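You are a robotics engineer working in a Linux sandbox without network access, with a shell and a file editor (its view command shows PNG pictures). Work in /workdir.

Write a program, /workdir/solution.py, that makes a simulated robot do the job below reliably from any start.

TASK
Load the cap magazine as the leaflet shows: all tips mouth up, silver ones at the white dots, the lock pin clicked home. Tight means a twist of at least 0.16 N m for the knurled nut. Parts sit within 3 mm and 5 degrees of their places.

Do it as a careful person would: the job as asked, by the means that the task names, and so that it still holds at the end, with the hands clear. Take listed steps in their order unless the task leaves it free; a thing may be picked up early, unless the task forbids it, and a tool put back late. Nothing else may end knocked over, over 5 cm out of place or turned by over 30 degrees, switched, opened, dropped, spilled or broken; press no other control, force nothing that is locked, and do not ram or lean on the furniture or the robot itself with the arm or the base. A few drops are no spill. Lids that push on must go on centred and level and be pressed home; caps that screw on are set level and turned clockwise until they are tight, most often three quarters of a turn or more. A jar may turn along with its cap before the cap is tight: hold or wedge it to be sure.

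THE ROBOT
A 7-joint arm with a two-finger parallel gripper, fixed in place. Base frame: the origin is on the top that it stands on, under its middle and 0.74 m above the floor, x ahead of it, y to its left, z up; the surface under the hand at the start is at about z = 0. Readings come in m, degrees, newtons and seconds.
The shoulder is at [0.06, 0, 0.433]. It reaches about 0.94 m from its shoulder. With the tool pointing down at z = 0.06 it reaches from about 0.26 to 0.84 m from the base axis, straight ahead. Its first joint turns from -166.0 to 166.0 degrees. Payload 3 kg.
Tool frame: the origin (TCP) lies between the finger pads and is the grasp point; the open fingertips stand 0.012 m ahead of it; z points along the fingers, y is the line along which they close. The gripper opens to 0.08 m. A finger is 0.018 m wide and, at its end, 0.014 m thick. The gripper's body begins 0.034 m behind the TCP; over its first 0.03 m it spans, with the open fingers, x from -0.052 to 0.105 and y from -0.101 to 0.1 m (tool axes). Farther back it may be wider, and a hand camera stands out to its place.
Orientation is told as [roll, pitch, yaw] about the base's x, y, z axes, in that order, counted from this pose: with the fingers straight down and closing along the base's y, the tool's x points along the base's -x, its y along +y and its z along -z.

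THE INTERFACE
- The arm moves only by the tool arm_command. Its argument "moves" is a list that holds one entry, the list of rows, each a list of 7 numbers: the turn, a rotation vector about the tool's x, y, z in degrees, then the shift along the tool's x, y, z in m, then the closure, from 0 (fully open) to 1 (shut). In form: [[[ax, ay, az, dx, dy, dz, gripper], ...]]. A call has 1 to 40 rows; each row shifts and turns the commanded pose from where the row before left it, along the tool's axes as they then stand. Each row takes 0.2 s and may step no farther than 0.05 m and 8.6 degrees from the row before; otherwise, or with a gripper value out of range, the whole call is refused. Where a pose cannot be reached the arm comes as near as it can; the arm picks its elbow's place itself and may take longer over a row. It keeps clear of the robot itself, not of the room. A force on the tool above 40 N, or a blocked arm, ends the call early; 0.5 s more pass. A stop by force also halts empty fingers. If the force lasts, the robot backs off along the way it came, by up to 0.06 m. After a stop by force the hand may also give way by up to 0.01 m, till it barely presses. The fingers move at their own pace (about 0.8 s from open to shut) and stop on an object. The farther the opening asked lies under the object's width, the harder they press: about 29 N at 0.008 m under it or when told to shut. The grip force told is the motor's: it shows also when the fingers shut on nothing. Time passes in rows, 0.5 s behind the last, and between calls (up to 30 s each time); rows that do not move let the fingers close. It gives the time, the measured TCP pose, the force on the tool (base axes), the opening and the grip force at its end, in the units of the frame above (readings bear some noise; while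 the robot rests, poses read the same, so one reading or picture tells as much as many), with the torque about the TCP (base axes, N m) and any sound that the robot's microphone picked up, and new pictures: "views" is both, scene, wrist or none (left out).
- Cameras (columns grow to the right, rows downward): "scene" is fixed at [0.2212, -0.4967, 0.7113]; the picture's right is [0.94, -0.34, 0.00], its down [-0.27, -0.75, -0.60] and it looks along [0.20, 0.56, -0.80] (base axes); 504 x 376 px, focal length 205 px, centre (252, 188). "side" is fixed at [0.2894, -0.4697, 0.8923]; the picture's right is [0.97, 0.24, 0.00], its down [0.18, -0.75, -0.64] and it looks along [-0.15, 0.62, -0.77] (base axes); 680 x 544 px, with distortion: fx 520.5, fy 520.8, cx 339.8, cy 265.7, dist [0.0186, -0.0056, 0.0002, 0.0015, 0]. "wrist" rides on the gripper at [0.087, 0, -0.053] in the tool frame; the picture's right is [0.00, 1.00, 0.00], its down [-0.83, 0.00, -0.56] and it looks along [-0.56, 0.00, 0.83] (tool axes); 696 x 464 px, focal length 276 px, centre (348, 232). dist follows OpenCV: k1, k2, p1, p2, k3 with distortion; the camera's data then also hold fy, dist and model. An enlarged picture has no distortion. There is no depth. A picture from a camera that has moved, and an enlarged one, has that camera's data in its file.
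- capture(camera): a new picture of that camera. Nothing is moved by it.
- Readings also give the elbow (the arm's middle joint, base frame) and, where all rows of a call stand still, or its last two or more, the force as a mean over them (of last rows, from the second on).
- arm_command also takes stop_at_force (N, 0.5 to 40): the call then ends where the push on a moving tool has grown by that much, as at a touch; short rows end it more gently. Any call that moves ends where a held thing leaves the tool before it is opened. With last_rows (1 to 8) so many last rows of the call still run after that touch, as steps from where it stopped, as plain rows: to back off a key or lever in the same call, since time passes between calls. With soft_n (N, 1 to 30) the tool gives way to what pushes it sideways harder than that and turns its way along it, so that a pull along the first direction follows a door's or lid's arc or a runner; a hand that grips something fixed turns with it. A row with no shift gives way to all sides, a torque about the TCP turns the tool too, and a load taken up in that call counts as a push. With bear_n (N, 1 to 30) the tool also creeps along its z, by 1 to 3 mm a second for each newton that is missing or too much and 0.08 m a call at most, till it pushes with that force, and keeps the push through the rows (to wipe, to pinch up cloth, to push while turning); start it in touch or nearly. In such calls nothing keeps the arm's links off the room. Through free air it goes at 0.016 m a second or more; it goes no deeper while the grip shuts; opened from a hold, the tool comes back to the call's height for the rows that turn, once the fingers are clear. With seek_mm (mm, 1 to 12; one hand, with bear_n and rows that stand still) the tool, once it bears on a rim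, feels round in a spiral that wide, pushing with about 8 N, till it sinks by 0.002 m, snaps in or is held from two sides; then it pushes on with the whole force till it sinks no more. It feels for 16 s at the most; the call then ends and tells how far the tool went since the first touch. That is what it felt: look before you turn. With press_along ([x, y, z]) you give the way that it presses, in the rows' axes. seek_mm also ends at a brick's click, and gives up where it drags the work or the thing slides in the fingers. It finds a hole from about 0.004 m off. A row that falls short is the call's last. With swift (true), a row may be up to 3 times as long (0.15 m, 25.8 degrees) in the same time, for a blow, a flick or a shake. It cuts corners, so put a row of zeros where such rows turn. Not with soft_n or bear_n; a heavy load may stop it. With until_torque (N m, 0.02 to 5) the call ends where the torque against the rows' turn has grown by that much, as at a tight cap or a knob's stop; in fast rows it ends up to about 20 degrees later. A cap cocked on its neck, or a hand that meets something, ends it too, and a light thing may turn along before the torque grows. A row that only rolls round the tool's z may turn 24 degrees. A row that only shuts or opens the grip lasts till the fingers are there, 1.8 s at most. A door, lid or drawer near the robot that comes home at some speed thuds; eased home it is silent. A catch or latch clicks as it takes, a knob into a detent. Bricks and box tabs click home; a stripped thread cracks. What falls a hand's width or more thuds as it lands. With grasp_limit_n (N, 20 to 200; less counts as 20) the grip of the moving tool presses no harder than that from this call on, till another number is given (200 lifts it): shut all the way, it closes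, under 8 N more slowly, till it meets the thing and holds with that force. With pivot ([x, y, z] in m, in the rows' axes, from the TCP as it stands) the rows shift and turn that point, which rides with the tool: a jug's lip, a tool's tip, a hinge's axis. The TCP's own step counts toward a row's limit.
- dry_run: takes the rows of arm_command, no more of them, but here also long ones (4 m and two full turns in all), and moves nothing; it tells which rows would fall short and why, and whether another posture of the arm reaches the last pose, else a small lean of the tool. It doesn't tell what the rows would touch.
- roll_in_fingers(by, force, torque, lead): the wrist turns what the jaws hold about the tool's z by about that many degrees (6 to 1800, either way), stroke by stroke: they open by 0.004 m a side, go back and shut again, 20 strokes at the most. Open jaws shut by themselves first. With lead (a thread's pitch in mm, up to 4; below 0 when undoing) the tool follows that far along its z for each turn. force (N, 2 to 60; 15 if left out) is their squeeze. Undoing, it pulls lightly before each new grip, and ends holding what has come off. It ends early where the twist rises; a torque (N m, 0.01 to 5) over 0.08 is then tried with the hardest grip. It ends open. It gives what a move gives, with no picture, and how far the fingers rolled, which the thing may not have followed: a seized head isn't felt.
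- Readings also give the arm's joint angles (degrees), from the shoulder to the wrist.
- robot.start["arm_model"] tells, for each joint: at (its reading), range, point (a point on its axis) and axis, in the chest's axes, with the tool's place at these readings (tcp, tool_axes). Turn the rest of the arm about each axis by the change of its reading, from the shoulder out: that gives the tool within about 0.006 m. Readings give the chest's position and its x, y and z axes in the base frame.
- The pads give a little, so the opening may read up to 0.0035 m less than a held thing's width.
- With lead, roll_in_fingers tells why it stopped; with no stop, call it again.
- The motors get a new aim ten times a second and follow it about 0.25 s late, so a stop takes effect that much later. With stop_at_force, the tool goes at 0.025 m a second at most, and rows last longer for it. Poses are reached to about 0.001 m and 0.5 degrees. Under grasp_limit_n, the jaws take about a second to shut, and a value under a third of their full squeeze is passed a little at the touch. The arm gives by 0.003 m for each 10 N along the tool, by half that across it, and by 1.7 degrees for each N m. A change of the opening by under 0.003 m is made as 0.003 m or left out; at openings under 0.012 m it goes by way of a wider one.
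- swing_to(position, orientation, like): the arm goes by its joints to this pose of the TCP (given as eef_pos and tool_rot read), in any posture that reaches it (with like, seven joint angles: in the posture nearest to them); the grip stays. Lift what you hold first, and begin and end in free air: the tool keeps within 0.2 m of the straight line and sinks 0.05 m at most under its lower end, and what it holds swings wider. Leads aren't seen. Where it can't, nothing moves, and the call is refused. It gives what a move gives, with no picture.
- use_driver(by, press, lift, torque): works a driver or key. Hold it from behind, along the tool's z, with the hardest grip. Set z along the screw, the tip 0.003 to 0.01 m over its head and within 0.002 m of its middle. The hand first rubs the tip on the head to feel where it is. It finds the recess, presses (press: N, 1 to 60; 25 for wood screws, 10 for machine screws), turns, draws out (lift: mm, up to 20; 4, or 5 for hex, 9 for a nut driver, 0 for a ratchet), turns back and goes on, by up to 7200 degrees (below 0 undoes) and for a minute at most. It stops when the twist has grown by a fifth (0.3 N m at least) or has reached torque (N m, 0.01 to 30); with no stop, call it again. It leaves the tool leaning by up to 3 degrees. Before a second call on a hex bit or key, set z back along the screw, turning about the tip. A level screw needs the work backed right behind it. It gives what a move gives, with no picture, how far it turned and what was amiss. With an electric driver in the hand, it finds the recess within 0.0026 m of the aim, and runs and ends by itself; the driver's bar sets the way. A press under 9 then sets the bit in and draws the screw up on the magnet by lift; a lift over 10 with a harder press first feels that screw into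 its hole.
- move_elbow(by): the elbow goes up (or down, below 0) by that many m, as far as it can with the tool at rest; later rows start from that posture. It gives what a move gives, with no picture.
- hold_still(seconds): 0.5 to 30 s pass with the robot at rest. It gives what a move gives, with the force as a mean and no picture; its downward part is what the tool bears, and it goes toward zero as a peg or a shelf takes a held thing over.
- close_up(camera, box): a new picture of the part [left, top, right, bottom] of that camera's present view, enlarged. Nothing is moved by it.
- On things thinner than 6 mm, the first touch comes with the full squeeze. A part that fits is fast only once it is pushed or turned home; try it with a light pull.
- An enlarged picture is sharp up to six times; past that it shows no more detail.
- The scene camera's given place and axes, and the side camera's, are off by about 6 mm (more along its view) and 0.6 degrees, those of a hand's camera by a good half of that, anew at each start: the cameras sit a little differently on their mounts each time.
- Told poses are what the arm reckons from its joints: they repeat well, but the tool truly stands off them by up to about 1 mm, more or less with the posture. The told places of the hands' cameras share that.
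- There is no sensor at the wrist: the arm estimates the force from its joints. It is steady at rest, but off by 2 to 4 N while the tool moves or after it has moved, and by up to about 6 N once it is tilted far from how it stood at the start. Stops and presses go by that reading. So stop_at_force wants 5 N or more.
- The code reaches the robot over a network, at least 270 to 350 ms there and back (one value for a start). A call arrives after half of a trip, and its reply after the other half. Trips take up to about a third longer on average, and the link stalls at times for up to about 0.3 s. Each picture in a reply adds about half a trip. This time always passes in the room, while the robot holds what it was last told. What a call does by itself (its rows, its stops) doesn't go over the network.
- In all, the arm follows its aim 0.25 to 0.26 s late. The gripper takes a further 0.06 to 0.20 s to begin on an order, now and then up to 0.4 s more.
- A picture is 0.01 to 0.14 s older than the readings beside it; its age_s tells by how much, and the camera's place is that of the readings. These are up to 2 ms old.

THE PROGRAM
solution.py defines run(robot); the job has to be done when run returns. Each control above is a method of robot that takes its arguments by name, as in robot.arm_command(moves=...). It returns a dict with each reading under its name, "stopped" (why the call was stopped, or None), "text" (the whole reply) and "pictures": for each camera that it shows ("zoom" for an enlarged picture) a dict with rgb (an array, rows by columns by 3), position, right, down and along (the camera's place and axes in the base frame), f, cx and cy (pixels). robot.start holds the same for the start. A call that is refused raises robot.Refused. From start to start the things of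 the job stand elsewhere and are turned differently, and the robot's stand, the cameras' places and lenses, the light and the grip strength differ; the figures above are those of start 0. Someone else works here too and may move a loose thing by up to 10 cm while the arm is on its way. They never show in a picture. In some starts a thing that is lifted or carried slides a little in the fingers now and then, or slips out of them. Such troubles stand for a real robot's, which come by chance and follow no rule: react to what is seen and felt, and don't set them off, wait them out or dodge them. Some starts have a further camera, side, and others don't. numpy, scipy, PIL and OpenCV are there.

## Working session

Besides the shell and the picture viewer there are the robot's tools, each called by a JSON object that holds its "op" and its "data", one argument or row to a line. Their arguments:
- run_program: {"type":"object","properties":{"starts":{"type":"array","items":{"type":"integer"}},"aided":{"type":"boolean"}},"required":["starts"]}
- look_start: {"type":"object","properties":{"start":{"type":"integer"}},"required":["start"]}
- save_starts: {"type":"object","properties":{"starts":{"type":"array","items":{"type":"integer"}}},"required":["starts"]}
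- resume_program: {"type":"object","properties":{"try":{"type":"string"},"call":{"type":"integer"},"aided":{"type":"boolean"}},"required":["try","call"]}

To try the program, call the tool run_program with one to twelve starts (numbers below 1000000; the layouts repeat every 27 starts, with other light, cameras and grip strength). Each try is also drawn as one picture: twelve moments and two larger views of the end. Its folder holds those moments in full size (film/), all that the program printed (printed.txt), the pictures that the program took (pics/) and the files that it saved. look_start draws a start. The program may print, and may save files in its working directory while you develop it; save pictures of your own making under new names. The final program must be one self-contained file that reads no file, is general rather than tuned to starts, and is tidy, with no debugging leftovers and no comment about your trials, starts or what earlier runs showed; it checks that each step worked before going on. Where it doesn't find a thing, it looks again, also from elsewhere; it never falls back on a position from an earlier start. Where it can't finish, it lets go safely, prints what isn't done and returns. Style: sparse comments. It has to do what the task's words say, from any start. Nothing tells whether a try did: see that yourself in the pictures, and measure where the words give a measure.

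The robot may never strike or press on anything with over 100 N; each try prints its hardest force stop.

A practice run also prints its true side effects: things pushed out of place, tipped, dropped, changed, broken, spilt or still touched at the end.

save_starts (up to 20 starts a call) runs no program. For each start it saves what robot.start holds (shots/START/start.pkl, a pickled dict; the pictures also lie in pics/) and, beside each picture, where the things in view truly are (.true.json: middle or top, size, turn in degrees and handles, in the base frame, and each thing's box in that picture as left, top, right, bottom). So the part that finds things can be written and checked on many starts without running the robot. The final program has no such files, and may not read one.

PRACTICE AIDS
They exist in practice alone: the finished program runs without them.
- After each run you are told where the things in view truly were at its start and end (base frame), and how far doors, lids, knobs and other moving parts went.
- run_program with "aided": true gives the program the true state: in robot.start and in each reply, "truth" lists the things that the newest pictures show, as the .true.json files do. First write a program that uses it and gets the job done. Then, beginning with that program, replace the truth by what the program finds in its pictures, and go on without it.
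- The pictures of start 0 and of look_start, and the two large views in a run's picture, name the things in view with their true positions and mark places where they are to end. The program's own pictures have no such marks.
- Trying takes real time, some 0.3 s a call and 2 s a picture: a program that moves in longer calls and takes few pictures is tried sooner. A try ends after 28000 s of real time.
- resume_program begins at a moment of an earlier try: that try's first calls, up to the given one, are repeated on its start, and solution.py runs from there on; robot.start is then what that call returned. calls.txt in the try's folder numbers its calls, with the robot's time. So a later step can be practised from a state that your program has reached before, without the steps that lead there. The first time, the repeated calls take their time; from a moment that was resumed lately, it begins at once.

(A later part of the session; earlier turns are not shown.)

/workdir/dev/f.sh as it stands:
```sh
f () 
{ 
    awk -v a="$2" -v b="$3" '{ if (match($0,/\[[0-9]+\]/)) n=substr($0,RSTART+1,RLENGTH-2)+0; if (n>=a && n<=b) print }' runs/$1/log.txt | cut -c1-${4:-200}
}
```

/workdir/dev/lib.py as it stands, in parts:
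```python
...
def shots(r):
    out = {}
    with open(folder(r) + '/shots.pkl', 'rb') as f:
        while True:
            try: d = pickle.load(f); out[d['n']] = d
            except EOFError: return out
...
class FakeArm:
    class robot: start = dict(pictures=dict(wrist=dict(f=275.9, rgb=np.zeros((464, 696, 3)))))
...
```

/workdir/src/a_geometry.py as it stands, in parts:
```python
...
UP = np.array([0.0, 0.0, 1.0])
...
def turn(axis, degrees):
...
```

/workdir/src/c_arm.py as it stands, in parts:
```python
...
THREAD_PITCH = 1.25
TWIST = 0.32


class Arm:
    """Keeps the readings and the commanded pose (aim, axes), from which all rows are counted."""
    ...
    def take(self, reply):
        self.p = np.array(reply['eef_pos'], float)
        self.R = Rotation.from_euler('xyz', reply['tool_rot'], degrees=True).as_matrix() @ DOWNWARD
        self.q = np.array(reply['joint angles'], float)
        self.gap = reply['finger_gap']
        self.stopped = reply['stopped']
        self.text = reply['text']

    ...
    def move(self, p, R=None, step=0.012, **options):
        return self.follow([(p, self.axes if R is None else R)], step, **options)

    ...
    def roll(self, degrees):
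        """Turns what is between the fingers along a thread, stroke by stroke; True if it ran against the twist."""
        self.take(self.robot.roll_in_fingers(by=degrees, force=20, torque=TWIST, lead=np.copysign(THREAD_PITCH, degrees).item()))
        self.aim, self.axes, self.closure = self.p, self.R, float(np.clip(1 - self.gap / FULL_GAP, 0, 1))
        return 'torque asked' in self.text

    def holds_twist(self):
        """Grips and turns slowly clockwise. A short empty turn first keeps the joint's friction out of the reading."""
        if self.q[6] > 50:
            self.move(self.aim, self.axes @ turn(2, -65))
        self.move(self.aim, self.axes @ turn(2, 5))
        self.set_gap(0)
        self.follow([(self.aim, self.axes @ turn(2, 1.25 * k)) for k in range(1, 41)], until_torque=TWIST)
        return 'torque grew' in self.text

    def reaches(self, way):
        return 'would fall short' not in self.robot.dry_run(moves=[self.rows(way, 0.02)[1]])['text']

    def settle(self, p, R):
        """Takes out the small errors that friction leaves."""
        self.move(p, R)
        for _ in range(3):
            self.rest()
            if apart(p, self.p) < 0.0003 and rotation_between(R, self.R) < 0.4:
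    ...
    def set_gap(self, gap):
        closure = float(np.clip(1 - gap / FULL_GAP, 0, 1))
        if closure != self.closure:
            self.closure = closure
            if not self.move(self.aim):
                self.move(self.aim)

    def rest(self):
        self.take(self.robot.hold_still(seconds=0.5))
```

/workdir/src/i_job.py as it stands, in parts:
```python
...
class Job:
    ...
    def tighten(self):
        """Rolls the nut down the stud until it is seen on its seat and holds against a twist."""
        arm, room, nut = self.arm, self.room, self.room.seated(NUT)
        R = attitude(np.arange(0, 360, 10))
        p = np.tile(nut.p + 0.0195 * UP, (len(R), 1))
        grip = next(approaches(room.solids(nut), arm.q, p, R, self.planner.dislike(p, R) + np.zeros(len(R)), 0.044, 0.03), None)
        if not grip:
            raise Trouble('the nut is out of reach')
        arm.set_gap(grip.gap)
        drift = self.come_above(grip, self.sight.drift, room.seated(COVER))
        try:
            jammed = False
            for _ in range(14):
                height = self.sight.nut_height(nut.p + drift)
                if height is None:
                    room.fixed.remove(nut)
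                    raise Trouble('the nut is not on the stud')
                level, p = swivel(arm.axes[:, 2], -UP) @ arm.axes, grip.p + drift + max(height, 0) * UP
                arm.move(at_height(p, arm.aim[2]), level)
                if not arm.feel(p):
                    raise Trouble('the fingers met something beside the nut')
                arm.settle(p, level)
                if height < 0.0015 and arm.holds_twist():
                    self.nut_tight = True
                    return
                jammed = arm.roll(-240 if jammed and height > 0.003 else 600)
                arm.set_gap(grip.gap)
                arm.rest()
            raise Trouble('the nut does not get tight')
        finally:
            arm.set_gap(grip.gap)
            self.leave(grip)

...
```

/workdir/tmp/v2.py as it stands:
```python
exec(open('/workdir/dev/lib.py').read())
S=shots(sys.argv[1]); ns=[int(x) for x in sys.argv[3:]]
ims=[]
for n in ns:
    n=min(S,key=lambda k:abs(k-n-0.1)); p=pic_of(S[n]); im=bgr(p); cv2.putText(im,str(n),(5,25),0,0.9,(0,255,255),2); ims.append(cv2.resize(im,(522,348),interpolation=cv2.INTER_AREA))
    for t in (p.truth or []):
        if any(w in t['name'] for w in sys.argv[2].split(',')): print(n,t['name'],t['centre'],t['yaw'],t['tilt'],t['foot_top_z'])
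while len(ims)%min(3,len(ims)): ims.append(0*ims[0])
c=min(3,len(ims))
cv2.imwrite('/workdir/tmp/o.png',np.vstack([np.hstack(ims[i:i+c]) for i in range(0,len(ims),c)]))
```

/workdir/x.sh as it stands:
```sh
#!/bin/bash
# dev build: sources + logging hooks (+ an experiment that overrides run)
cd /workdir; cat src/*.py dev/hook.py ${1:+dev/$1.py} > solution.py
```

{"op": "resume_program", "data": {
  "try": "036_start4",
  "call": 732,
  "aided": true
}}

```text
start 4: the program ran to its end; ended at 1143 s after 23 calls; force stops 0; side effects: rev nut is still touched; picture: runs/037_start4/film.png
truly, at the start (base frame, m): pocket wheel middle [0.515, 0.301, 0.013], turned 117.0 degrees; copper tip middle [0.56, 0.414, 0.012], turned -113.0 degrees; copper tip middle [0.636, 0.337, 0.012], turned 40.0 degrees; copper tip middle [0.662, 0.265, 0.012], turned 112.0 degrees; copper tip middle [0.733, 0.188, 0.016], turned -159.0 degrees; copper tip middle [0.71, 0.137, 0.016], turned -159.0 degrees; copper tip middle [0.759, 0.266, 0.012], turned 161.0 degrees; silver tip middle [0.204, -0.041, 0.012], turned 69.0 degrees; silver tip middle [0.24, -0.099, 0.016], turned -135.0 degrees; silver tip middle [0.225, -0.237, 0.012], turned 132.0 degrees; silver tip middle [0.269, -0.127, 0.016], turned -135.0 degrees; drum cover middle [0.267, 0.044, 0.009], turned 129.0 degrees; knurled nut middle [0.651, 0.498, 0.008], turned -160.0 degrees; lock pin middle [0.521, -0.091, 0.008], turned 160.0 degrees
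truly, at the end (base frame, m): pocket wheel middle [0.477, 0.088, 0.039], turned -135.0 degrees; copper tip middle [0.484, 0.042, 0.038], turned -143.0 degrees; copper tip middle [0.47, 0.135, 0.038], turned 105.0 degrees; copper tip middle [0.498, 0.131, 0.038], turned 163.0 degrees; copper tip middle [0.431, 0.096, 0.038], turned -130.0 degrees; copper tip middle [0.51, 0.055, 0.038], turned -79.0 degrees; copper tip middle [0.435, 0.067, 0.038], turned 71.0 degrees; silver tip middle [0.444, 0.121, 0.038], turned -139.0 degrees; silver tip middle [0.519, 0.11, 0.038], turned 116.0 degrees; silver tip middle [0.456, 0.046, 0.038], turned -168.0 degrees; silver tip middle [0.524, 0.081, 0.038], turned 24.0 degrees; drum cover middle [0.467, 0.079, 0.06], turned -135.0 degrees; knurled nut middle [0.477, 0.089, 0.078], turned 72.0 degrees; lock pin middle [0.521, -0.091, 0.008], turned 160.0 degrees; pin block middle [0.417, -0.092, 0.011], turned -135.0 degrees; copper tip block middle [0.714, 0.181, 0.008], turned -159.0 degrees
0 [0.08, 0.26, -0.12] [1.9, 2.2, 0.0] 0.0301 22.6 23.1
5 -0.14 [1.2, 3.9, -0.2] 0.0301 26.7 [168.0]
10 -0.09 [1.1, 3.8, -0.6] 0.0301 30.1 [163.0]
15 -0.23 [0.6, 4.6, -0.4] 0.0301 33.3 [158.0]
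20 -0.18 [-0.6, 3.9, -0.4] 0.0301 36.8 [153.0]
25 -0.28 [1.5, 4.3, -0.5] 0.0301 40.4 [148.0]
30 -0.18 [0.5, 2.9, -0.7] 0.0301 43.7 [143.0]
35 -0.28 [1.0, 3.0, -0.6] 0.0301 47.4 [138.0]
40 -0.19 [0.7, 4.0, 0.1] 0.0301 51.1 [133.0]
45 -0.08 [0.2, 3.4, -0.5] 0.0301 54.4 [127.0]
50 -0.31 [0.5, 2.4, -0.7] 0.0301 57.9 [123.0]
55 -0.14 [1.6, 4.1, 0.6] 0.0301 61.8 [118.0]
60 -0.09 [1.0, 2.2, 0.3] 0.0301 65.7 [113.0]
65 -0.16 [0.7, 3.3, 0.4] 0.0301 69.5 [108.0]
70 -0.2 [1.4, 3.7, 0.1] 0.0301 73.1 [103.0]
75 -0.2 [1.1, 3.9, -0.8] 0.0301 77.3 [97.0]
80 -0.09 [1.6, 2.0, -0.7] 0.0301 81.1 [92.0]
85 -0.18 [1.5, 3.7, -0.5] 0.0301 84.9 [87.0]
90 -0.19 [0.5, 5.0, -0.4] 0.0301 88.7 [82.0]
95 -0.21 [0.1, 2.6, -0.2] 0.0301 92.7 [77.0]
100 -0.1 [0.0, 4.1, -0.5] 0.0301 97.0 [72.0]
```

```bash
cd /workdir; cat > dev/t1.py <<'E'
def run(robot):
    arm = Arm(robot)
    R0 = arm.axes; p0 = arm.aim
    def stroke(tag, shut, z=0):
        arm.set_gap(0.044); arm.move(p0 - z*UP, R0 @ turn(2, -5)); arm.move(p0 - z*UP, R0)
        if shut: arm.set_gap(0)
        T = []; Y = []
        for k in range(1, 21):
            r = robot.arm_command(moves=[[[0,0,1.25,0,0,0,arm.closure]]*4]); T.append(r['wrist_torque'][2]); Y += [t['yaw'] for t in r.get('truth', []) if 'nut' in t['name']]
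        arm.take(r); arm.aim, arm.axes = p0 - z*UP, R0 @ turn(2, 100)
        print(tag, 'mean %.3f sd %.3f' % (np.mean(T[2:]), np.std(T[2:])), 'grip', r['grasp_force'], 'yaw', Y[0], Y[-1], T)
    stroke('air', False)
    for i in range(6): stroke('nut', True, 0.00035*i)
    stroke('air', False, 0.001)
    arm.set_gap(0.044)
E
./x.sh t1
```

```text
(no output)
```

{"op": "resume_program", "data": {
  "try": "036_start4",
  "call": 732,
  "aided": true
}}

```text
start 4: the program ran to its end; ended at 1427 s after 189 calls; force stops 0; side effects: none; picture: runs/038_start4/film.png
truly, at the start (base frame, m): pocket wheel middle [0.515, 0.301, 0.013], turned 117.0 degrees; copper tip middle [0.56, 0.414, 0.012], turned -113.0 degrees; copper tip middle [0.636, 0.337, 0.012], turned 40.0 degrees; copper tip middle [0.662, 0.265, 0.012], turned 112.0 degrees; copper tip middle [0.733, 0.188, 0.016], turned -159.0 degrees; copper tip middle [0.71, 0.137, 0.016], turned -159.0 degrees; copper tip middle [0.759, 0.266, 0.012], turned 161.0 degrees; silver tip middle [0.204, -0.041, 0.012], turned 69.0 degrees; silver tip middle [0.24, -0.099, 0.016], turned -135.0 degrees; silver tip middle [0.225, -0.237, 0.012], turned 132.0 degrees; silver tip middle [0.269, -0.127, 0.016], turned -135.0 degrees; drum cover middle [0.267, 0.044, 0.009], turned 129.0 degrees; knurled nut middle [0.651, 0.498, 0.008], turned -160.0 degrees; lock pin middle [0.521, -0.091, 0.008], turned 160.0 degrees
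truly, at the end (base frame, m): pocket wheel middle [0.477, 0.088, 0.039], turned -135.0 degrees; copper tip middle [0.484, 0.042, 0.038], turned -143.0 degrees; copper tip middle [0.47, 0.135, 0.038], turned 105.0 degrees; copper tip middle [0.498, 0.131, 0.038], turned 163.0 degrees; copper tip middle [0.431, 0.096, 0.038], turned -130.0 degrees; copper tip middle [0.51, 0.055, 0.038], turned -79.0 degrees; copper tip middle [0.435, 0.067, 0.038], turned 71.0 degrees; silver tip middle [0.444, 0.121, 0.038], turned -139.0 degrees; silver tip middle [0.519, 0.11, 0.038], turned 116.0 degrees; silver tip middle [0.524, 0.081, 0.038], turned 24.0 degrees; drum cover middle [0.467, 0.079, 0.06], turned -135.0 degrees; knurled nut middle [0.477, 0.089, 0.077], turned 175.0 degrees; lock pin middle [0.521, -0.091, 0.008], turned 160.0 degrees; pin block middle [0.417, -0.092, 0.011], turned -135.0 degrees; copper tip block middle [0.714, 0.181, 0.008], turned -159.0 degrees; leaflet middle [0.685, -0.156, 0.133], turned -133.0 degrees
air mean -0.175 sd 0.107 grip 0.1 yaw 173.0 173.0 [0.03, -0.05, -0.35, -0.32, -0.01, -0.1, -0.07, -0.16, -0.22, -0.22, -0.08, -0.11, -0.01, -0.15, -0.18, -0.41, -0.22, -0.12, -0.24, -0.18]
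nut mean -0.111 sd 0.058 grip 23.0 yaw 167.0 72.0 [-0.06, -0.09, -0.08, -0.11, -0.11, -0.13, 0.01, -0.14, -0.22, -0.09, -0.17, -0.08, -0.05, -0.12, -0.11, -0.17, -0.01, -0.09, -0.12, -0.21]
nut mean -0.113 sd 0.075 grip 22.6 yaw 67.0 -27.0 [-0.11, -0.04, -0.07, -0.03, -0.06, 0.01, -0.18, -0.12, -0.14, -0.16, -0.17, -0.1, -0.28, -0.11, -0.17, -0.22, -0.11, 0.0, -0.02, -0.11]
nut mean -0.169 sd 0.092 grip 22.7 yaw -28.0 -122.0 [-0.07, -0.06, -0.14, -0.19, -0.27, -0.16, 0.01, -0.35, -0.05, -0.14, -0.19, -0.05, -0.08, -0.21, -0.14, -0.17, -0.33, -0.18, -0.26, -0.15]
nut mean -0.003 sd 0.119 grip 22.8 yaw -127.0 175.0 [-0.15, -0.25, -0.13, -0.15, -0.09, -0.06, -0.14, -0.04, 0.03, -0.02, 0.14, 0.1, -0.09, -0.12, -0.02, -0.1, 0.05, 0.2, 0.23, 0.15]
nut mean 0.033 sd 0.142 grip 23.4 yaw 175.0 175.0 [-0.07, -0.13, -0.28, 0.03, 0.33, 0.06, 0.0, 0.11, -0.07, -0.08, 0.03, 0.15, 0.07, 0.12, -0.01, -0.01, -0.08, -0.14, 0.31, 0.06]
nut mean 0.053 sd 0.165 grip 22.8 yaw 175.0 175.0 [0.0, 0.0, -0.1, 0.1, 0.27, 0.04, 0.06, 0.07, -0.2, -0.04, 0.06, 0.35, 0.15, 0.26, 0.15, -0.18, -0.13, -0.23, 0.19, 0.13]
air mean -0.149 sd 0.084 grip 0.1 yaw 175.0 175.0 [-0.14, -0.13, -0.12, -0.1, -0.11, -0.14, -0.26, 0.01, -0.17, -0.11, -0.24, -0.1, -0.16, -0.14, -0.14, -0.29, -0.21, -0.17, -0.27, 0.03]
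```

```bash
cd /workdir; cat > dev/t1.py <<'E'
def run(robot):
    arm = Arm(robot)
    print(robot.hold_still(seconds=0.5)['text'][:700])
    print('rest .5', [robot.hold_still(seconds=0.5)['wrist_torque'][2] for _ in range(6)])
    print('rest 3', [robot.hold_still(seconds=3)['wrist_torque'][2] for _ in range(6)])
    print('rows', [robot.arm_command(moves=[[[0,0,0,0,0,0,arm.closure]]*6])['wrist_torque'][2] for _ in range(6)])
    arm.move(arm.aim, arm.axes @ turn(2, -100))
    for shut in (0, 1):
        R0 = arm.axes
        arm.move(arm.aim, arm.axes @ turn(2, 5))
        if shut: arm.set_gap(0)
        T = []
        for k in range(24):
            arm.move(arm.aim, arm.axes @ turn(2, 3)); T.append(robot.hold_still(seconds=1)['wrist_torque'][2])
        print(shut, T)
        arm.set_gap(0.044); print('open', robot.hold_still(seconds=1)['wrist_torque'][2]); arm.move(arm.aim, R0)
E
./x.sh t1
```

```text
(no output)
```

{"op": "resume_program", "data": {
  "try": "038_start4",
  "call": 920,
  "aided": true
}}

```text
start 4: the program ran to its end; ended at 1626 s after 125 calls; force stops 0; side effects: none; picture: runs/039_start4/film.png
truly, at the start (base frame, m): pocket wheel middle [0.515, 0.301, 0.013], turned 117.0 degrees; copper tip middle [0.56, 0.414, 0.012], turned -113.0 degrees; copper tip middle [0.636, 0.337, 0.012], turned 40.0 degrees; copper tip middle [0.662, 0.265, 0.012], turned 112.0 degrees; copper tip middle [0.733, 0.188, 0.016], turned -159.0 degrees; copper tip middle [0.71, 0.137, 0.016], turned -159.0 degrees; copper tip middle [0.759, 0.266, 0.012], turned 161.0 degrees; silver tip middle [0.204, -0.041, 0.012], turned 69.0 degrees; silver tip middle [0.24, -0.099, 0.016], turned -135.0 degrees; silver tip middle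 [0.225, -0.237, 0.012], turned 132.0 degrees; silver tip middle [0.269, -0.127, 0.016], turned -135.0 degrees; drum cover middle [0.267, 0.044, 0.009], turned 129.0 degrees; knurled nut middle [0.651, 0.498, 0.008], turned -160.0 degrees; lock pin middle [0.521, -0.091, 0.008], turned 160.0 degrees
truly, at the end (base frame, m): pocket wheel middle [0.477, 0.088, 0.039], turned -135.0 degrees; copper tip middle [0.484, 0.042, 0.038], turned -143.0 degrees; copper tip middle [0.47, 0.135, 0.038], turned 105.0 degrees; copper tip middle [0.498, 0.131, 0.038], turned 163.0 degrees; copper tip middle [0.431, 0.096, 0.038], turned -130.0 degrees; copper tip middle [0.51, 0.055, 0.038], turned -79.0 degrees; copper tip middle [0.435, 0.067, 0.038], turned 71.0 degrees; silver tip middle [0.444, 0.121, 0.038], turned -139.0 degrees; silver tip middle [0.519, 0.11, 0.038], turned 116.0 degrees; silver tip middle [0.456, 0.046, 0.038], turned -168.0 degrees; silver tip middle [0.524, 0.081, 0.038], turned 24.0 degrees; drum cover middle [0.467, 0.079, 0.06], turned -135.0 degrees; knurled nut middle [0.477, 0.089, 0.077], turned 175.0 degrees; lock pin middle [0.521, -0.091, 0.008], turned 160.0 degrees; pin block middle [0.417, -0.092, 0.011], turned -135.0 degrees; copper tip block middle [0.714, 0.181, 0.008], turned -159.0 degrees
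time_s: 1426.5
eef_pos: [0.4765, 0.0883, 0.0904]
tool_rot: [0.9, 0.3, -116.8]
wrist_force: [-0.3, 0.2, -0.5]
mean force: [-0.41, 0.08, -0.35]
wrist_torque: [0.13, 0.06, -0.28]
finger_gap: 0.0445
grasp_force: 0.1
joint angles: [38.0, 30.9, -16.1, 143.1, 51.2, 9.8, 90.2]
elbow: [0.2559, 0.1241, 0.663]
chest position: [-0.0001, 0.0001, 0.433]
chest axes: [[1.0, 0.0, 0.0], [0.0, 1.0, 0.0], [0.0, 0.0, 1.0]]
rest .5 [-0.28, -0.28, -0.28, -0.28, -0.27, -0.27]
rest 3 [-0.29, -0.29, -0.28, -0.29, -0.29, -0.28]
rows [-0.29, -0.3, -0.3, -0.29, -0.28, -0.3]
0 [-0.15, -0.19, -0.1, -0.24, -0.03, -0.15, -0.16, -0.05, -0.1, -0.15, -0.09, -0.06, -0.08, -0.19, -0.22, -0.29, -0.15, -0.32, -0.25, -0.32, -0.31, -0.16, -0.18, -0.1]
open -0.1
1 [-0.04, -0.07, -0.13, -0.15, -0.3, -0.28, 0.11, 0.35, 0.26, 0.08, 0.16, -0.06, 0.0, -0.11, -0.09, -0.2, -0.1, -0.12, 0.18, 0.17, 0.33, 0.2, 0.06, 0.05]
open -0.18
```

```bash
cd /workdir; python3 - <<'E'
import re
p='src/c_arm.py'; s=open(p).read()
a=s.index("    def holds_twist(self):"); b=s.index("    def reaches(self")
s=s[:a]+'''    def holds_twist(self):
        """Turns the grip clockwise by steps. The twist is read as what opening takes away, which leaves out the joints' friction."""
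        gap = self.gap
        if self.q[6] > 50:
            self.move(self.aim, self.axes @ turn(2, -65))
        for _ in range(7):
            self.set_gap(0)
            self.move(self.aim, self.axes @ turn(2, 8))
            self.rest()
            loaded = self.twist
            self.set_gap(gap)
            self.rest()
            if loaded - self.twist > TIGHT:
                return True
        return False

'''+s[b:]
s=s.replace("TWIST = 0.32\n","TIGHT = 0.24\n").replace("torque=TWIST,","torque=0.32,")
s=s.replace("        self.gap = reply['finger_gap']\n","        self.gap, self.twist = reply['finger_gap'], reply['wrist_torque'][2]\n")
open(p,'w').write(s)
E
cat > dev/t1.py <<'E'
def run(robot):
    arm = Arm(robot); R0 = arm.axes; p0 = arm.aim
    for rep in range(12):
        arm.move(p0 - min(rep, 7) * 0.00017 * UP, R0 @ turn(2, -3 * (rep % 5)))
        D = []
        for _ in range(7):
            arm.set_gap(0); arm.move(arm.aim, arm.axes @ turn(2, 8)); arm.rest(); a = arm.twist
            arm.set_gap(0.044); arm.rest(); D.append(round(a - arm.twist, 2))
        r = robot.capture(camera='wrist')
        print(D, [t['yaw'] for t in r.get('truth', []) if 'nut' in t['name']])
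E
./x.sh t1
```

```text
(no output)
```

{"op": "resume_program", "data": {
  "try": "036_start4",
  "call": 732,
  "aided": true
}}

```text
start 4: the program ran to its end; ended at 1706 s after 444 calls; force stops 0; side effects: none; picture: runs/040_start4/film.png
truly, at the start (base frame, m): pocket wheel middle [0.515, 0.301, 0.013], turned 117.0 degrees; copper tip middle [0.56, 0.414, 0.012], turned -113.0 degrees; copper tip middle [0.636, 0.337, 0.012], turned 40.0 degrees; copper tip middle [0.662, 0.265, 0.012], turned 112.0 degrees; copper tip middle [0.733, 0.188, 0.016], turned -159.0 degrees; copper tip middle [0.71, 0.137, 0.016], turned -159.0 degrees; copper tip middle [0.759, 0.266, 0.012], turned 161.0 degrees; silver tip middle [0.204, -0.041, 0.012], turned 69.0 degrees; silver tip middle [0.24, -0.099, 0.016], turned -135.0 degrees; silver tip middle [0.225, -0.237, 0.012], turned 132.0 degrees; silver tip middle [0.269, -0.127, 0.016], turned -135.0 degrees; drum cover middle [0.267, 0.044, 0.009], turned 129.0 degrees; knurled nut middle [0.651, 0.498, 0.008], turned -160.0 degrees; lock pin middle [0.521, -0.091, 0.008], turned 160.0 degrees
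truly, at the end (base frame, m): pocket wheel middle [0.477, 0.088, 0.039], turned -135.0 degrees; copper tip middle [0.47, 0.135, 0.038], turned 105.0 degrees; copper tip middle [0.498, 0.131, 0.038], turned 163.0 degrees; copper tip middle [0.431, 0.096, 0.038], turned -130.0 degrees; copper tip middle [0.51, 0.055, 0.038], turned -79.0 degrees; copper tip middle [0.435, 0.067, 0.038], turned 71.0 degrees; silver tip middle [0.444, 0.121, 0.038], turned -139.0 degrees; silver tip middle [0.519, 0.11, 0.038], turned 116.0 degrees; silver tip middle [0.456, 0.046, 0.038], turned -168.0 degrees; silver tip middle [0.524, 0.081, 0.038], turned 24.0 degrees; drum cover middle [0.467, 0.079, 0.06], turned -135.0 degrees; knurled nut middle [0.477, 0.089, 0.077], turned 175.0 degrees; lock pin middle [0.521, -0.091, 0.008], turned 160.0 degrees; pin block middle [0.417, -0.092, 0.011], turned -135.0 degrees; copper tip block middle [0.714, 0.181, 0.008], turned -159.0 degrees; leaflet middle [0.685, -0.156, 0.133], turned -133.0 degrees
[-0.04, 0.01, 0.05, 0.18, -0.02, 0.09, 0.08] [115.0]
[-0.03, 0.08, 0.06, -0.06, 0.03, 0.08, -0.11] [60.0]
[0.15, 0.04, 0.06, -0.02, -0.01, 0.2, 0.02] [1.0]
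[0.01, -0.04, -0.03, 0.05, -0.11, -0.01, -0.04] [-57.0]
[-0.01, -0.07, 0.01, 0.0, -0.03, -0.03, -0.14] [-111.0]
[-0.01, -0.03, -0.02, -0.01, -0.09, 0.1, 0.2] [-167.0]
[0.17, 0.22, 0.33, 0.22, 0.34, 0.06, -0.08] [175.0]
[0.12, 0.19, -0.07, 0.39, 0.07, 0.17, -0.01] [175.0]
[0.25, 0.09, -0.03, 0.4, 0.26, 0.3, 0.04] [175.0]
[0.12, -0.05, 0.09, 0.28, 0.14, 0.32, 0.1] [175.0]
[0.08, 0.06, 0.21, 0.31, 0.16, 0.04, 0.31] [175.0]
[0.08, -0.03, 0.24, 0.19, 0.06, 0.1, 0.13] [175.0]
```

```bash
cd /workdir; python3 - <<'E'
p='src/i_job.py'; s=open(p).read()
s=s.replace("            jammed = False\n","            jammed, before = False, np.inf\n")
s=s.replace("if height < 0.0015 and arm.holds_twist():","if height < 0.0015 and before - height < 0.0007 and arm.holds_twist():")
s=s.replace("                jammed = arm.roll(-240 if jammed and height > 0.003 else 600)\n","                jammed, before = arm.roll(-240 if jammed and height > 0.003 else 600), height\n")
s=s.replace('"""Rolls the nut down the stud until it is seen on its seat and holds against a twist."""','"""Rolls the nut down the stud until it is seen to sink no more, on its seat, and holds against a twist."""')
open(p,'w').write(s)
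E
grep -n "install.*nut" runs/036_start13/log.txt | head -3; . dev/f.sh; f 036_start13 500 720 170 | grep -v "^  fit\|^scan\|^identify\|^  -> \(silver\|copper\|nothing\)" | head -70
```

```text
352:install[505] t770.0 real372 nut[275.5, 200.1, 69.0]
358:  TROUBLE in install[518]: the nut slipped out of the fingers
408:install[549] t835.1 real402 nut[275.5, 200.1, 69.0]
let_go[501] t764.1 real369 
seated[503] t767.6 real371 cover[275.5, 200.1, 51.0]
  -> [275.6, 200.3, 51.0] yaw-90.1 q0.70
install[505] t770.0 real372 nut[275.5, 200.1, 69.0]
take[505] t770.0 real374 nut[389.0, 175.4, 0.0] 
  come[506] to [389.0, 175.4, 17.8] yaw10 tilt0 cost35 way [0.0, 0.0, 35.0] q [ 28.  27.   0. 155.   3.  -2.  16.]
  [517] t792.1 [388.9, 174.6, 75.5] F [-1.3, 0.0, -0.5] gap 0.0 stopped in row 6: the held thing left the tool; the commanded pose is now the measured one
  TROUBLE in take[518]: the nut slipped out of the fingers
  TROUBLE in install[518]: the nut slipped out of the fingers
take_stock[518] t793.5 real382
inspect[519] t794.9 real382
seated[521] t798.4 real383 nut[275.5, 200.1, 69.0]
nut_height[521] t798.4 real383 [275.5, 200.1, 69.0]
  -> None q0.94
  -> NOT SEEN q0.94
survey[522] real384
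  -> long block
  -> square block
  -> pin block
  -> nut
  -> pin
  missing [] loose 5 offset [ 0.48 -1.95  2.2  -0.08  0.16 -0.06] at [86.4, -0.2, -53.4]
study[538] t817.4 real394 nut [382.8, 114.2, 11.0] 0.025
locate[549] t835.1 real401  nut [382.8, 114.2, 11.0] 0.025
  -> nut [383.8, 113.4, 16.9] axis [-0.03  0.06 -1.  ] q [0.53 0.55 0.51 0.58 0.51 0.51 0.73 0.77 0.79 0.65 0.34 0.47 0.37 0.26 0.26 0.15 0.54 0.09 0.44 0.43 0.44 0.46]
search[549] t835.1 real402 nut [388.9, 174.5, 75.4]
install[549] t835.1 real402 nut[275.5, 200.1, 69.0]
take[549] t835.1 real407 nut[383.8, 113.4, 16.9] 
  come[550] to [383.8, 113.4, 16.5] yaw-20 tilt3 cost38 way [0.0, 0.0, 35.0] q [  8.  27.   9. 160.   2.  -6.  34.]
  hold[568] nut moved [-0.7, -0.0, 0.6] turned [ 0.  -3.6  0. ] now [-0.6, -0.0, 11.5] q0.70/0.60 gap 29.4
set_down[568] t869.5 real417 nut[275.5, 200.1, 69.0]
  hold[570] nut moved [0.0, 0.0, -0.0] turned [-0.   0.1  0. ] now [-0.6, -0.0, 11.5] q0.64/0.58 gap 29.4
  come[570] to [525.1, -75.1, 22.2] yaw-160 tilt49 cost39 way [0.0, 0.0, 35.0] q [-18.  32.   2. 139. 139.  41.   7.]
  hold[577] nut moved [0.5, -0.2, -0.4] turned [-0.   2.5  0. ] now [-0.1, -0.3, 11.1] q0.62/0.63 gap 29.4
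let_go[580] t889.2 real428 
  TROUBLE in set_down[583]: the nut has to be found again
  TROUBLE in install[583]: the nut has to be found again
take_stock[583] t894.0 real429
inspect[585] t896.9 real430
seated[589] t905.0 real432 nut[275.5, 200.1, 69.0]
nut_height[589] t905.0 real432 [275.5, 200.1, 69.0]
  -> None q0.94
  -> NOT SEEN q0.94
survey[590] real433
  -> long block
  -> square block
  -> pin block
  -> pin
  -> nut
  missing [] loose 5 offset [ 0.48 -1.95  2.2  -0.08  0.16 -0.06] at [86.4, -0.2, -53.4]
study[628] t953.4 real455 nut [539.2, -70.6, 11.0] 0.025
locate[638] t970.9 real461  nut [539.2, -70.6, 11.0] 0.025
  -> nut [539.5, -70.8, 15.8] axis [ 0.06  0.03 -1.  ] q [0.43 0.46 0.51 0.46 0.66 0.65 0.68 0.66 0.76 0.78 0.41 0.56 0.38 0.36 0.53 0.37 0.4  0.84 0.25 0.16 0.44 0.2 ]
search[638] t970.9 real462 nut [524.6, -74.9, 93.4]
install[638] t970.9 real462 nut[275.5, 200.1, 69.0]
take[638] t970.9 real463 nut[539.5, -70.8, 15.8] 
  come[639] to [539.5, -70.8, 15.4] yaw30 tilt-4 cost21 way [0.0, 0.0, 35.0] q [-16.  34.   6. 137.  -7.   6. -35.]
  hold[652] nut moved [0.5, -0.3, -0.9] turned [ 0.   2.6 -0. ] now [0.3, -0.3, 9.8] q0.73/0.44 gap 29.7
set_down[652] t996.4 real472 nut[275.5, 200.1, 69.0]
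  hold[654] nut moved [0.8, -0.0, -0.2] turned [0.  4.3 0. ] now [1.1, -0.3, 9.6] q0.70/0.49 gap 29.7
  come[654] to [526.5, -74.8, 20.9] yaw-160 tilt42 cost29 way [0.0, 0.0, 35.0] q [-11.  31.  -1. 136. 138.  32.  13.]
  hold[660] nut moved [0.1, -0.1, 0.0] turned [ 0.   0.3 -0. ] now [1.2, -0.4, 9.6] q0.69/0.40 gap 29.7
let_go[668] t1021.4 real485 
  TROUBLE in set_down[671]: the nut has to be found again
  TROUBLE in install[671]: the nut has to be found again
take_stock[671] t1025.9 real487
inspect[673] t1029.0 real487
seated[677] t1037.9 real490 nut[275.5, 200.1, 69.0]
nut_height[677] t1037.9 real490 [275.5, 200.1, 69.0]
  -> None q0.93
```

```bash
cd /workdir; python3 tmp/v2.py 036_start13 nut 510 542 545 548 556 568; grep -c . runs/036_start13/log.txt; grep "^  -> nut \[" runs/036_start13/log.txt | cut -c1-70
```

```text
511 knurled nut [0.388, 0.174, 0.008] 91.0 0 [0.0, 0.016]
541 knurled nut [0.383, 0.114, 0.008] -103.0 180 [0.0, 0.016]
544 knurled nut [0.383, 0.114, 0.008] -103.0 180 [0.0, 0.016]
549 knurled nut [0.383, 0.114, 0.008] -103.0 180 [0.0, 0.016]
555 knurled nut [0.383, 0.114, 0.008] -103.0 180 [0.0, 0.016]
568 knurled nut [0.382, 0.114, 0.073] -103.0 180 [0.065, 0.081]
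2307
  -> nut [383.8, 113.4, 16.9] axis [-0.03  0.06 -1.  ] q [0.53 0.55 0.
  -> nut [539.5, -70.8, 15.8] axis [ 0.06  0.03 -1.  ] q [0.43 0.46 0.
  -> nut [535.1, -71.6, 16.6] axis [-0.01  0.01 -1.  ] q [0.45 0.48 0.
  -> nut [533.8, -68.6, 15.8] axis [ 0.06  0.02 -1.  ] q [0.48 0.51 0.
  -> nut [540.6, -72.4, 16.0] axis [ 0.05  0.02 -1.  ] q [0.46 0.49 0.
  -> nut [541.7, -69.7, 15.9] axis [ 0.05  0.02 -1.  ] q [0.45 0.45 0.
  -> nut [534.2, -72.0, 16.6] axis [ 0.01  0.01 -1.  ] q [0.43 0.41 0.
  -> nut [533.0, -73.6, 15.8] axis [ 0.05 -0.03 -1.  ] q [0.42 0.43 0.
  -> nut [532.2, -70.0, 16.1] axis [ 0.1   0.02 -1.  ] q [0.5  0.46 0.
  -> nut [544.5, -67.8, 15.8] axis [ 0.02 -0.01 -1.  ] q [0.46 0.44 0.
  -> nut [543.8, -69.0, 16.3] axis [ 0.11  0.01 -0.99] q [0.58 0.56 0.
  -> nut [605.0, -30.6, 21.0] axis [-0.02  0.   -1.  ] q [0.23 0.24 0.
  -> nut [545.5, -69.2, 21.1] axis [ 0.05  0.01 -1.  ] q [0.47 0.5  0.
  -> nut [541.3, -68.3, 21.0] axis [ 0.08  0.02 -1.  ] q [0.51 0.5  0.
  -> nut [544.5, -69.2, 21.1] axis [ 0.07  0.02 -1.  ] q [0.51 0.52 0.
  -> nut [546.6, -67.9, 21.1] axis [ 0.05  0.01 -1.  ] q [0.48 0.41 0.
  -> nut [545.8, -69.1, 21.2] axis [ 0.07  0.01 -1.  ] q [0.53 0.51 0.
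  -> nut [546.2, -68.6, 21.2] axis [ 0.04  0.05 -1.  ] q [0.5  0.53 0.
  -> nut [543.3, -67.8, 21.2] axis [ 0.1   0.01 -1.  ] q [0.52 0.52 0.
  -> nut [520.6, -40.0, 14.0] axis [ 0.63  0.78 -0.02] q [0.49 0.18 0.
  -> nut [524.8, -72.0, 14.4] axis [ 1.    0.01 -0.  ] q [0.27 0.27 0.
  -> nut [547.9, -74.8, 14.3] axis [-1.   -0.01  0.  ] q [0.31 0.33 0.
  -> nut [524.4, -70.7, 15.9] axis [ 0.04  0.03 -1.  ] q [0.45 0.47 0.
  -> nut [537.6, -72.8, 15.9] axis [ 0.05  0.08 -1.  ] q [0.53 0.53 0.
```

View /workdir/tmp/o.png

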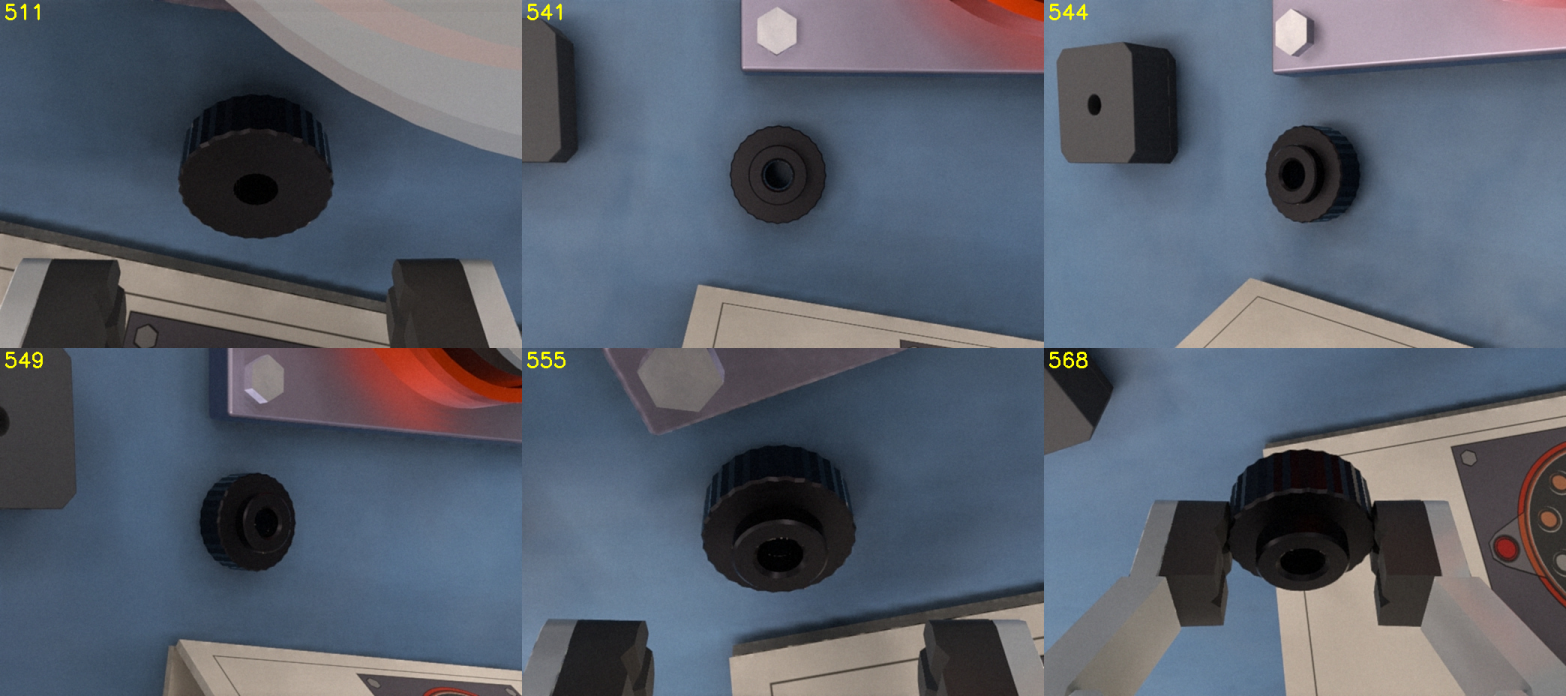

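```bash
cd /workdir; cat dev/s2.py | head -50; cat dev/lib.py | head -40; python3 - <<'E'
exec(open('/workdir/dev/lib.py').read())
S=shots('036_start13'); last=None
for n,s in S.items():
    for t in s['truth'] or []:
        if 'nut' in t['name'] and n>540 and t['centre'][2]<0.03:
            k=(tuple(t['centre']),t['tilt'])
            if k!=last: print(n,k,end='; ')
            last=k
E
```

```text
def run(robot):
    job=Job(robot); arm=job.arm; arm.closure=1-0.03/0.08; arm.move(arm.aim+0.03*UP)
    tip=np.array([0.174,-0.0105,0.0235]); S=STAND+[TABLE]; unseen=slab(2,2,0,0.05)
    for y0,t0,yaws,tilts in ((0,46,(0,-15,15),(35,40,46,51,56,61,66,75)),(180,-33,(180,165,195),(-45,-40,-36,-33,-30,-27,-24,-12))):
      job.travel(best_posture(tip+[0.1,0,0.1],attitude(y0,t0),S+[unseen],arm.q)[0],unseen); log(arm.p,arm.q)
      for dx in (0,0.01,0.02):
       for yaw in yaws:
        row=''
        for tilt in tilts:
            R=attitude(yaw,tilt); p=tip-R@PAD+[dx,0,0]
            t=robot.dry_run(moves=[arm.rows([(p+[0.1,0,0.02],R),(p,R)],1)[1]])['text']
            hr=clearance(place_points(HAND,p[None],R[None]),S)[0]; q,c=best_posture(p,R,S,arm.q)
            m=re.findall(r'short by ([\d.]+) m',t)
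            row+=f" |{tilt}:{'Y   ' if 'would fall short' not in t else ('P' if 'another posture' in t else '-')+f'{float(m[-1])*1000:3.0f}'}{hr*1000:4.0f}{'q' if q is not None else ' '}"
            log('T',yaw,tilt,t.replace('\n',' ')[:300])
        log('ROW',dx,f'{yaw:5d}',row)
import glob, pickle, sys, time
sys.path.insert(0, '/workdir/tmp'); from mont import mont
for _f in sorted(glob.glob('/workdir/src/*.py')): exec(compile(open(_f).read(), _f, 'exec'))
np.set_printoptions(precision=4, suppress=True, linewidth=170)
def bgr(p): return p.rgb[..., ::-1].copy()
def dots(im, uv, col=(0, 255, 0), r=1.2):
    for u, v in uv.reshape(-1, 2):
        if abs(u) < 5e3 and abs(v) < 5e3: cv2.circle(im, (int((u - .5) * 16), int((v - .5) * 16)), int(r * 16), col, -1, cv2.LINE_AA, 4)
    return im
def pic_of(d, camera=None):
    if 'jpg' in d: d = dict(d, rgb=cv2.imdecode(d['jpg'], 1)[..., ::-1].copy())
    if camera is None:
        camera = Camera(d)
        if 'camera' in d: camera.__dict__.update(d['camera'])
        elif 'mount' in d: camera.offset = d['mount']
    p = Picture(d, camera, d['gap']); p.truth = d.get('truth'); p.n = d.get('n'); p.at = d.get('at'); return p
def folder(r): return (glob.glob(f'/workdir/runs/{r}') or sorted(glob.glob(f'/workdir/runs/{r}*')))[-1]
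def shots(r):
    out = {}
    with open(folder(r) + '/shots.pkl', 'rb') as f:
        while True:
            try: d = pickle.load(f); out[d['n']] = d
            except EOFError: return out
def load(f, mount): return pic_of(pickle.load(open(f, 'rb')), mount)
def show(pic, shape, p, R, im=None, col=(0, 255, 0)):
    P, _ = shape.edges(p, R, pic.eye); return dots(bgr(pic) if im is None else im, pic.project(p + P @ R.T), col)
def ortho(pic, p, R, half, res, ticks=0.01):
    g = np.arange(-half, half, res) + res / 2; X, Y = np.meshgrid(g, -g)
    im = pic.sample(bgr(pic), pic.project(p + np.stack([X, Y, 0 * X], -1) @ R.T))
    for t in np.arange(-(half // ticks), half // ticks + 1) * ticks:
        for s in np.arange(-(half // ticks), half // ticks + 1) * ticks: dots(im, np.array([t + half, s + half]) / res, (0, 255, 255) if t == 0 or s == 0 else (0, 255, 0), .9)
    return im
LAY = pickle.load(open('/workdir/dev/layouts.pkl', 'rb'))
class FakeArm:
    class robot: start = dict(pictures=dict(wrist=dict(f=275.9, rgb=np.zeros((464, 696, 3)))))
def offline(): return Sight(FakeArm(), Room())
541 ((0.383, 0.114, 0.008), 180); 590 ((0.54, -0.071, 0.008), 180); 678 ((0.534, -0.072, 0.008), 180); 768 ((0.534, -0.069, 0.008), 180); 855 ((0.541, -0.072, 0.008), 180); 946 ((0.542, -0.07, 0.008), 180); 1033 ((0.534, -0.072, 0.008), 180); 1125 ((0.533, -0.074, 0.008), 180); 1208 ((0.533, -0.07, 0.008), 180); 1300 ((0.544, -0.068, 0.008), 180); 1386 ((0.544, -0.069, 0.008), 180); 1437 ((0.604, -0.031, 0.008), 0); 1527 ((0.545, -0.069, 0.008), 0); 1598 ((0.542, -0.068, 0.008), 0); 1668 ((0.545, -0.069, 0.008), 0); 1736 ((0.547, -0.068, 0.008), 0); 1807 ((0.546, -0.069, 0.008), 0); 1874 ((0.546, -0.068, 0.008), 0); 1941 ((0.544, -0.068, 0.008), 0); 1992 ((0.525, -0.034, 0.015), 90); 2105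 ((0.532, -0.072, 0.015), 90); 2204 ((0.534, -0.075, 0.015), 90); 2305 ((0.524, -0.071, 0.008), 180); 2393 ((0.538, -0.072, 0.008), 180); 
```

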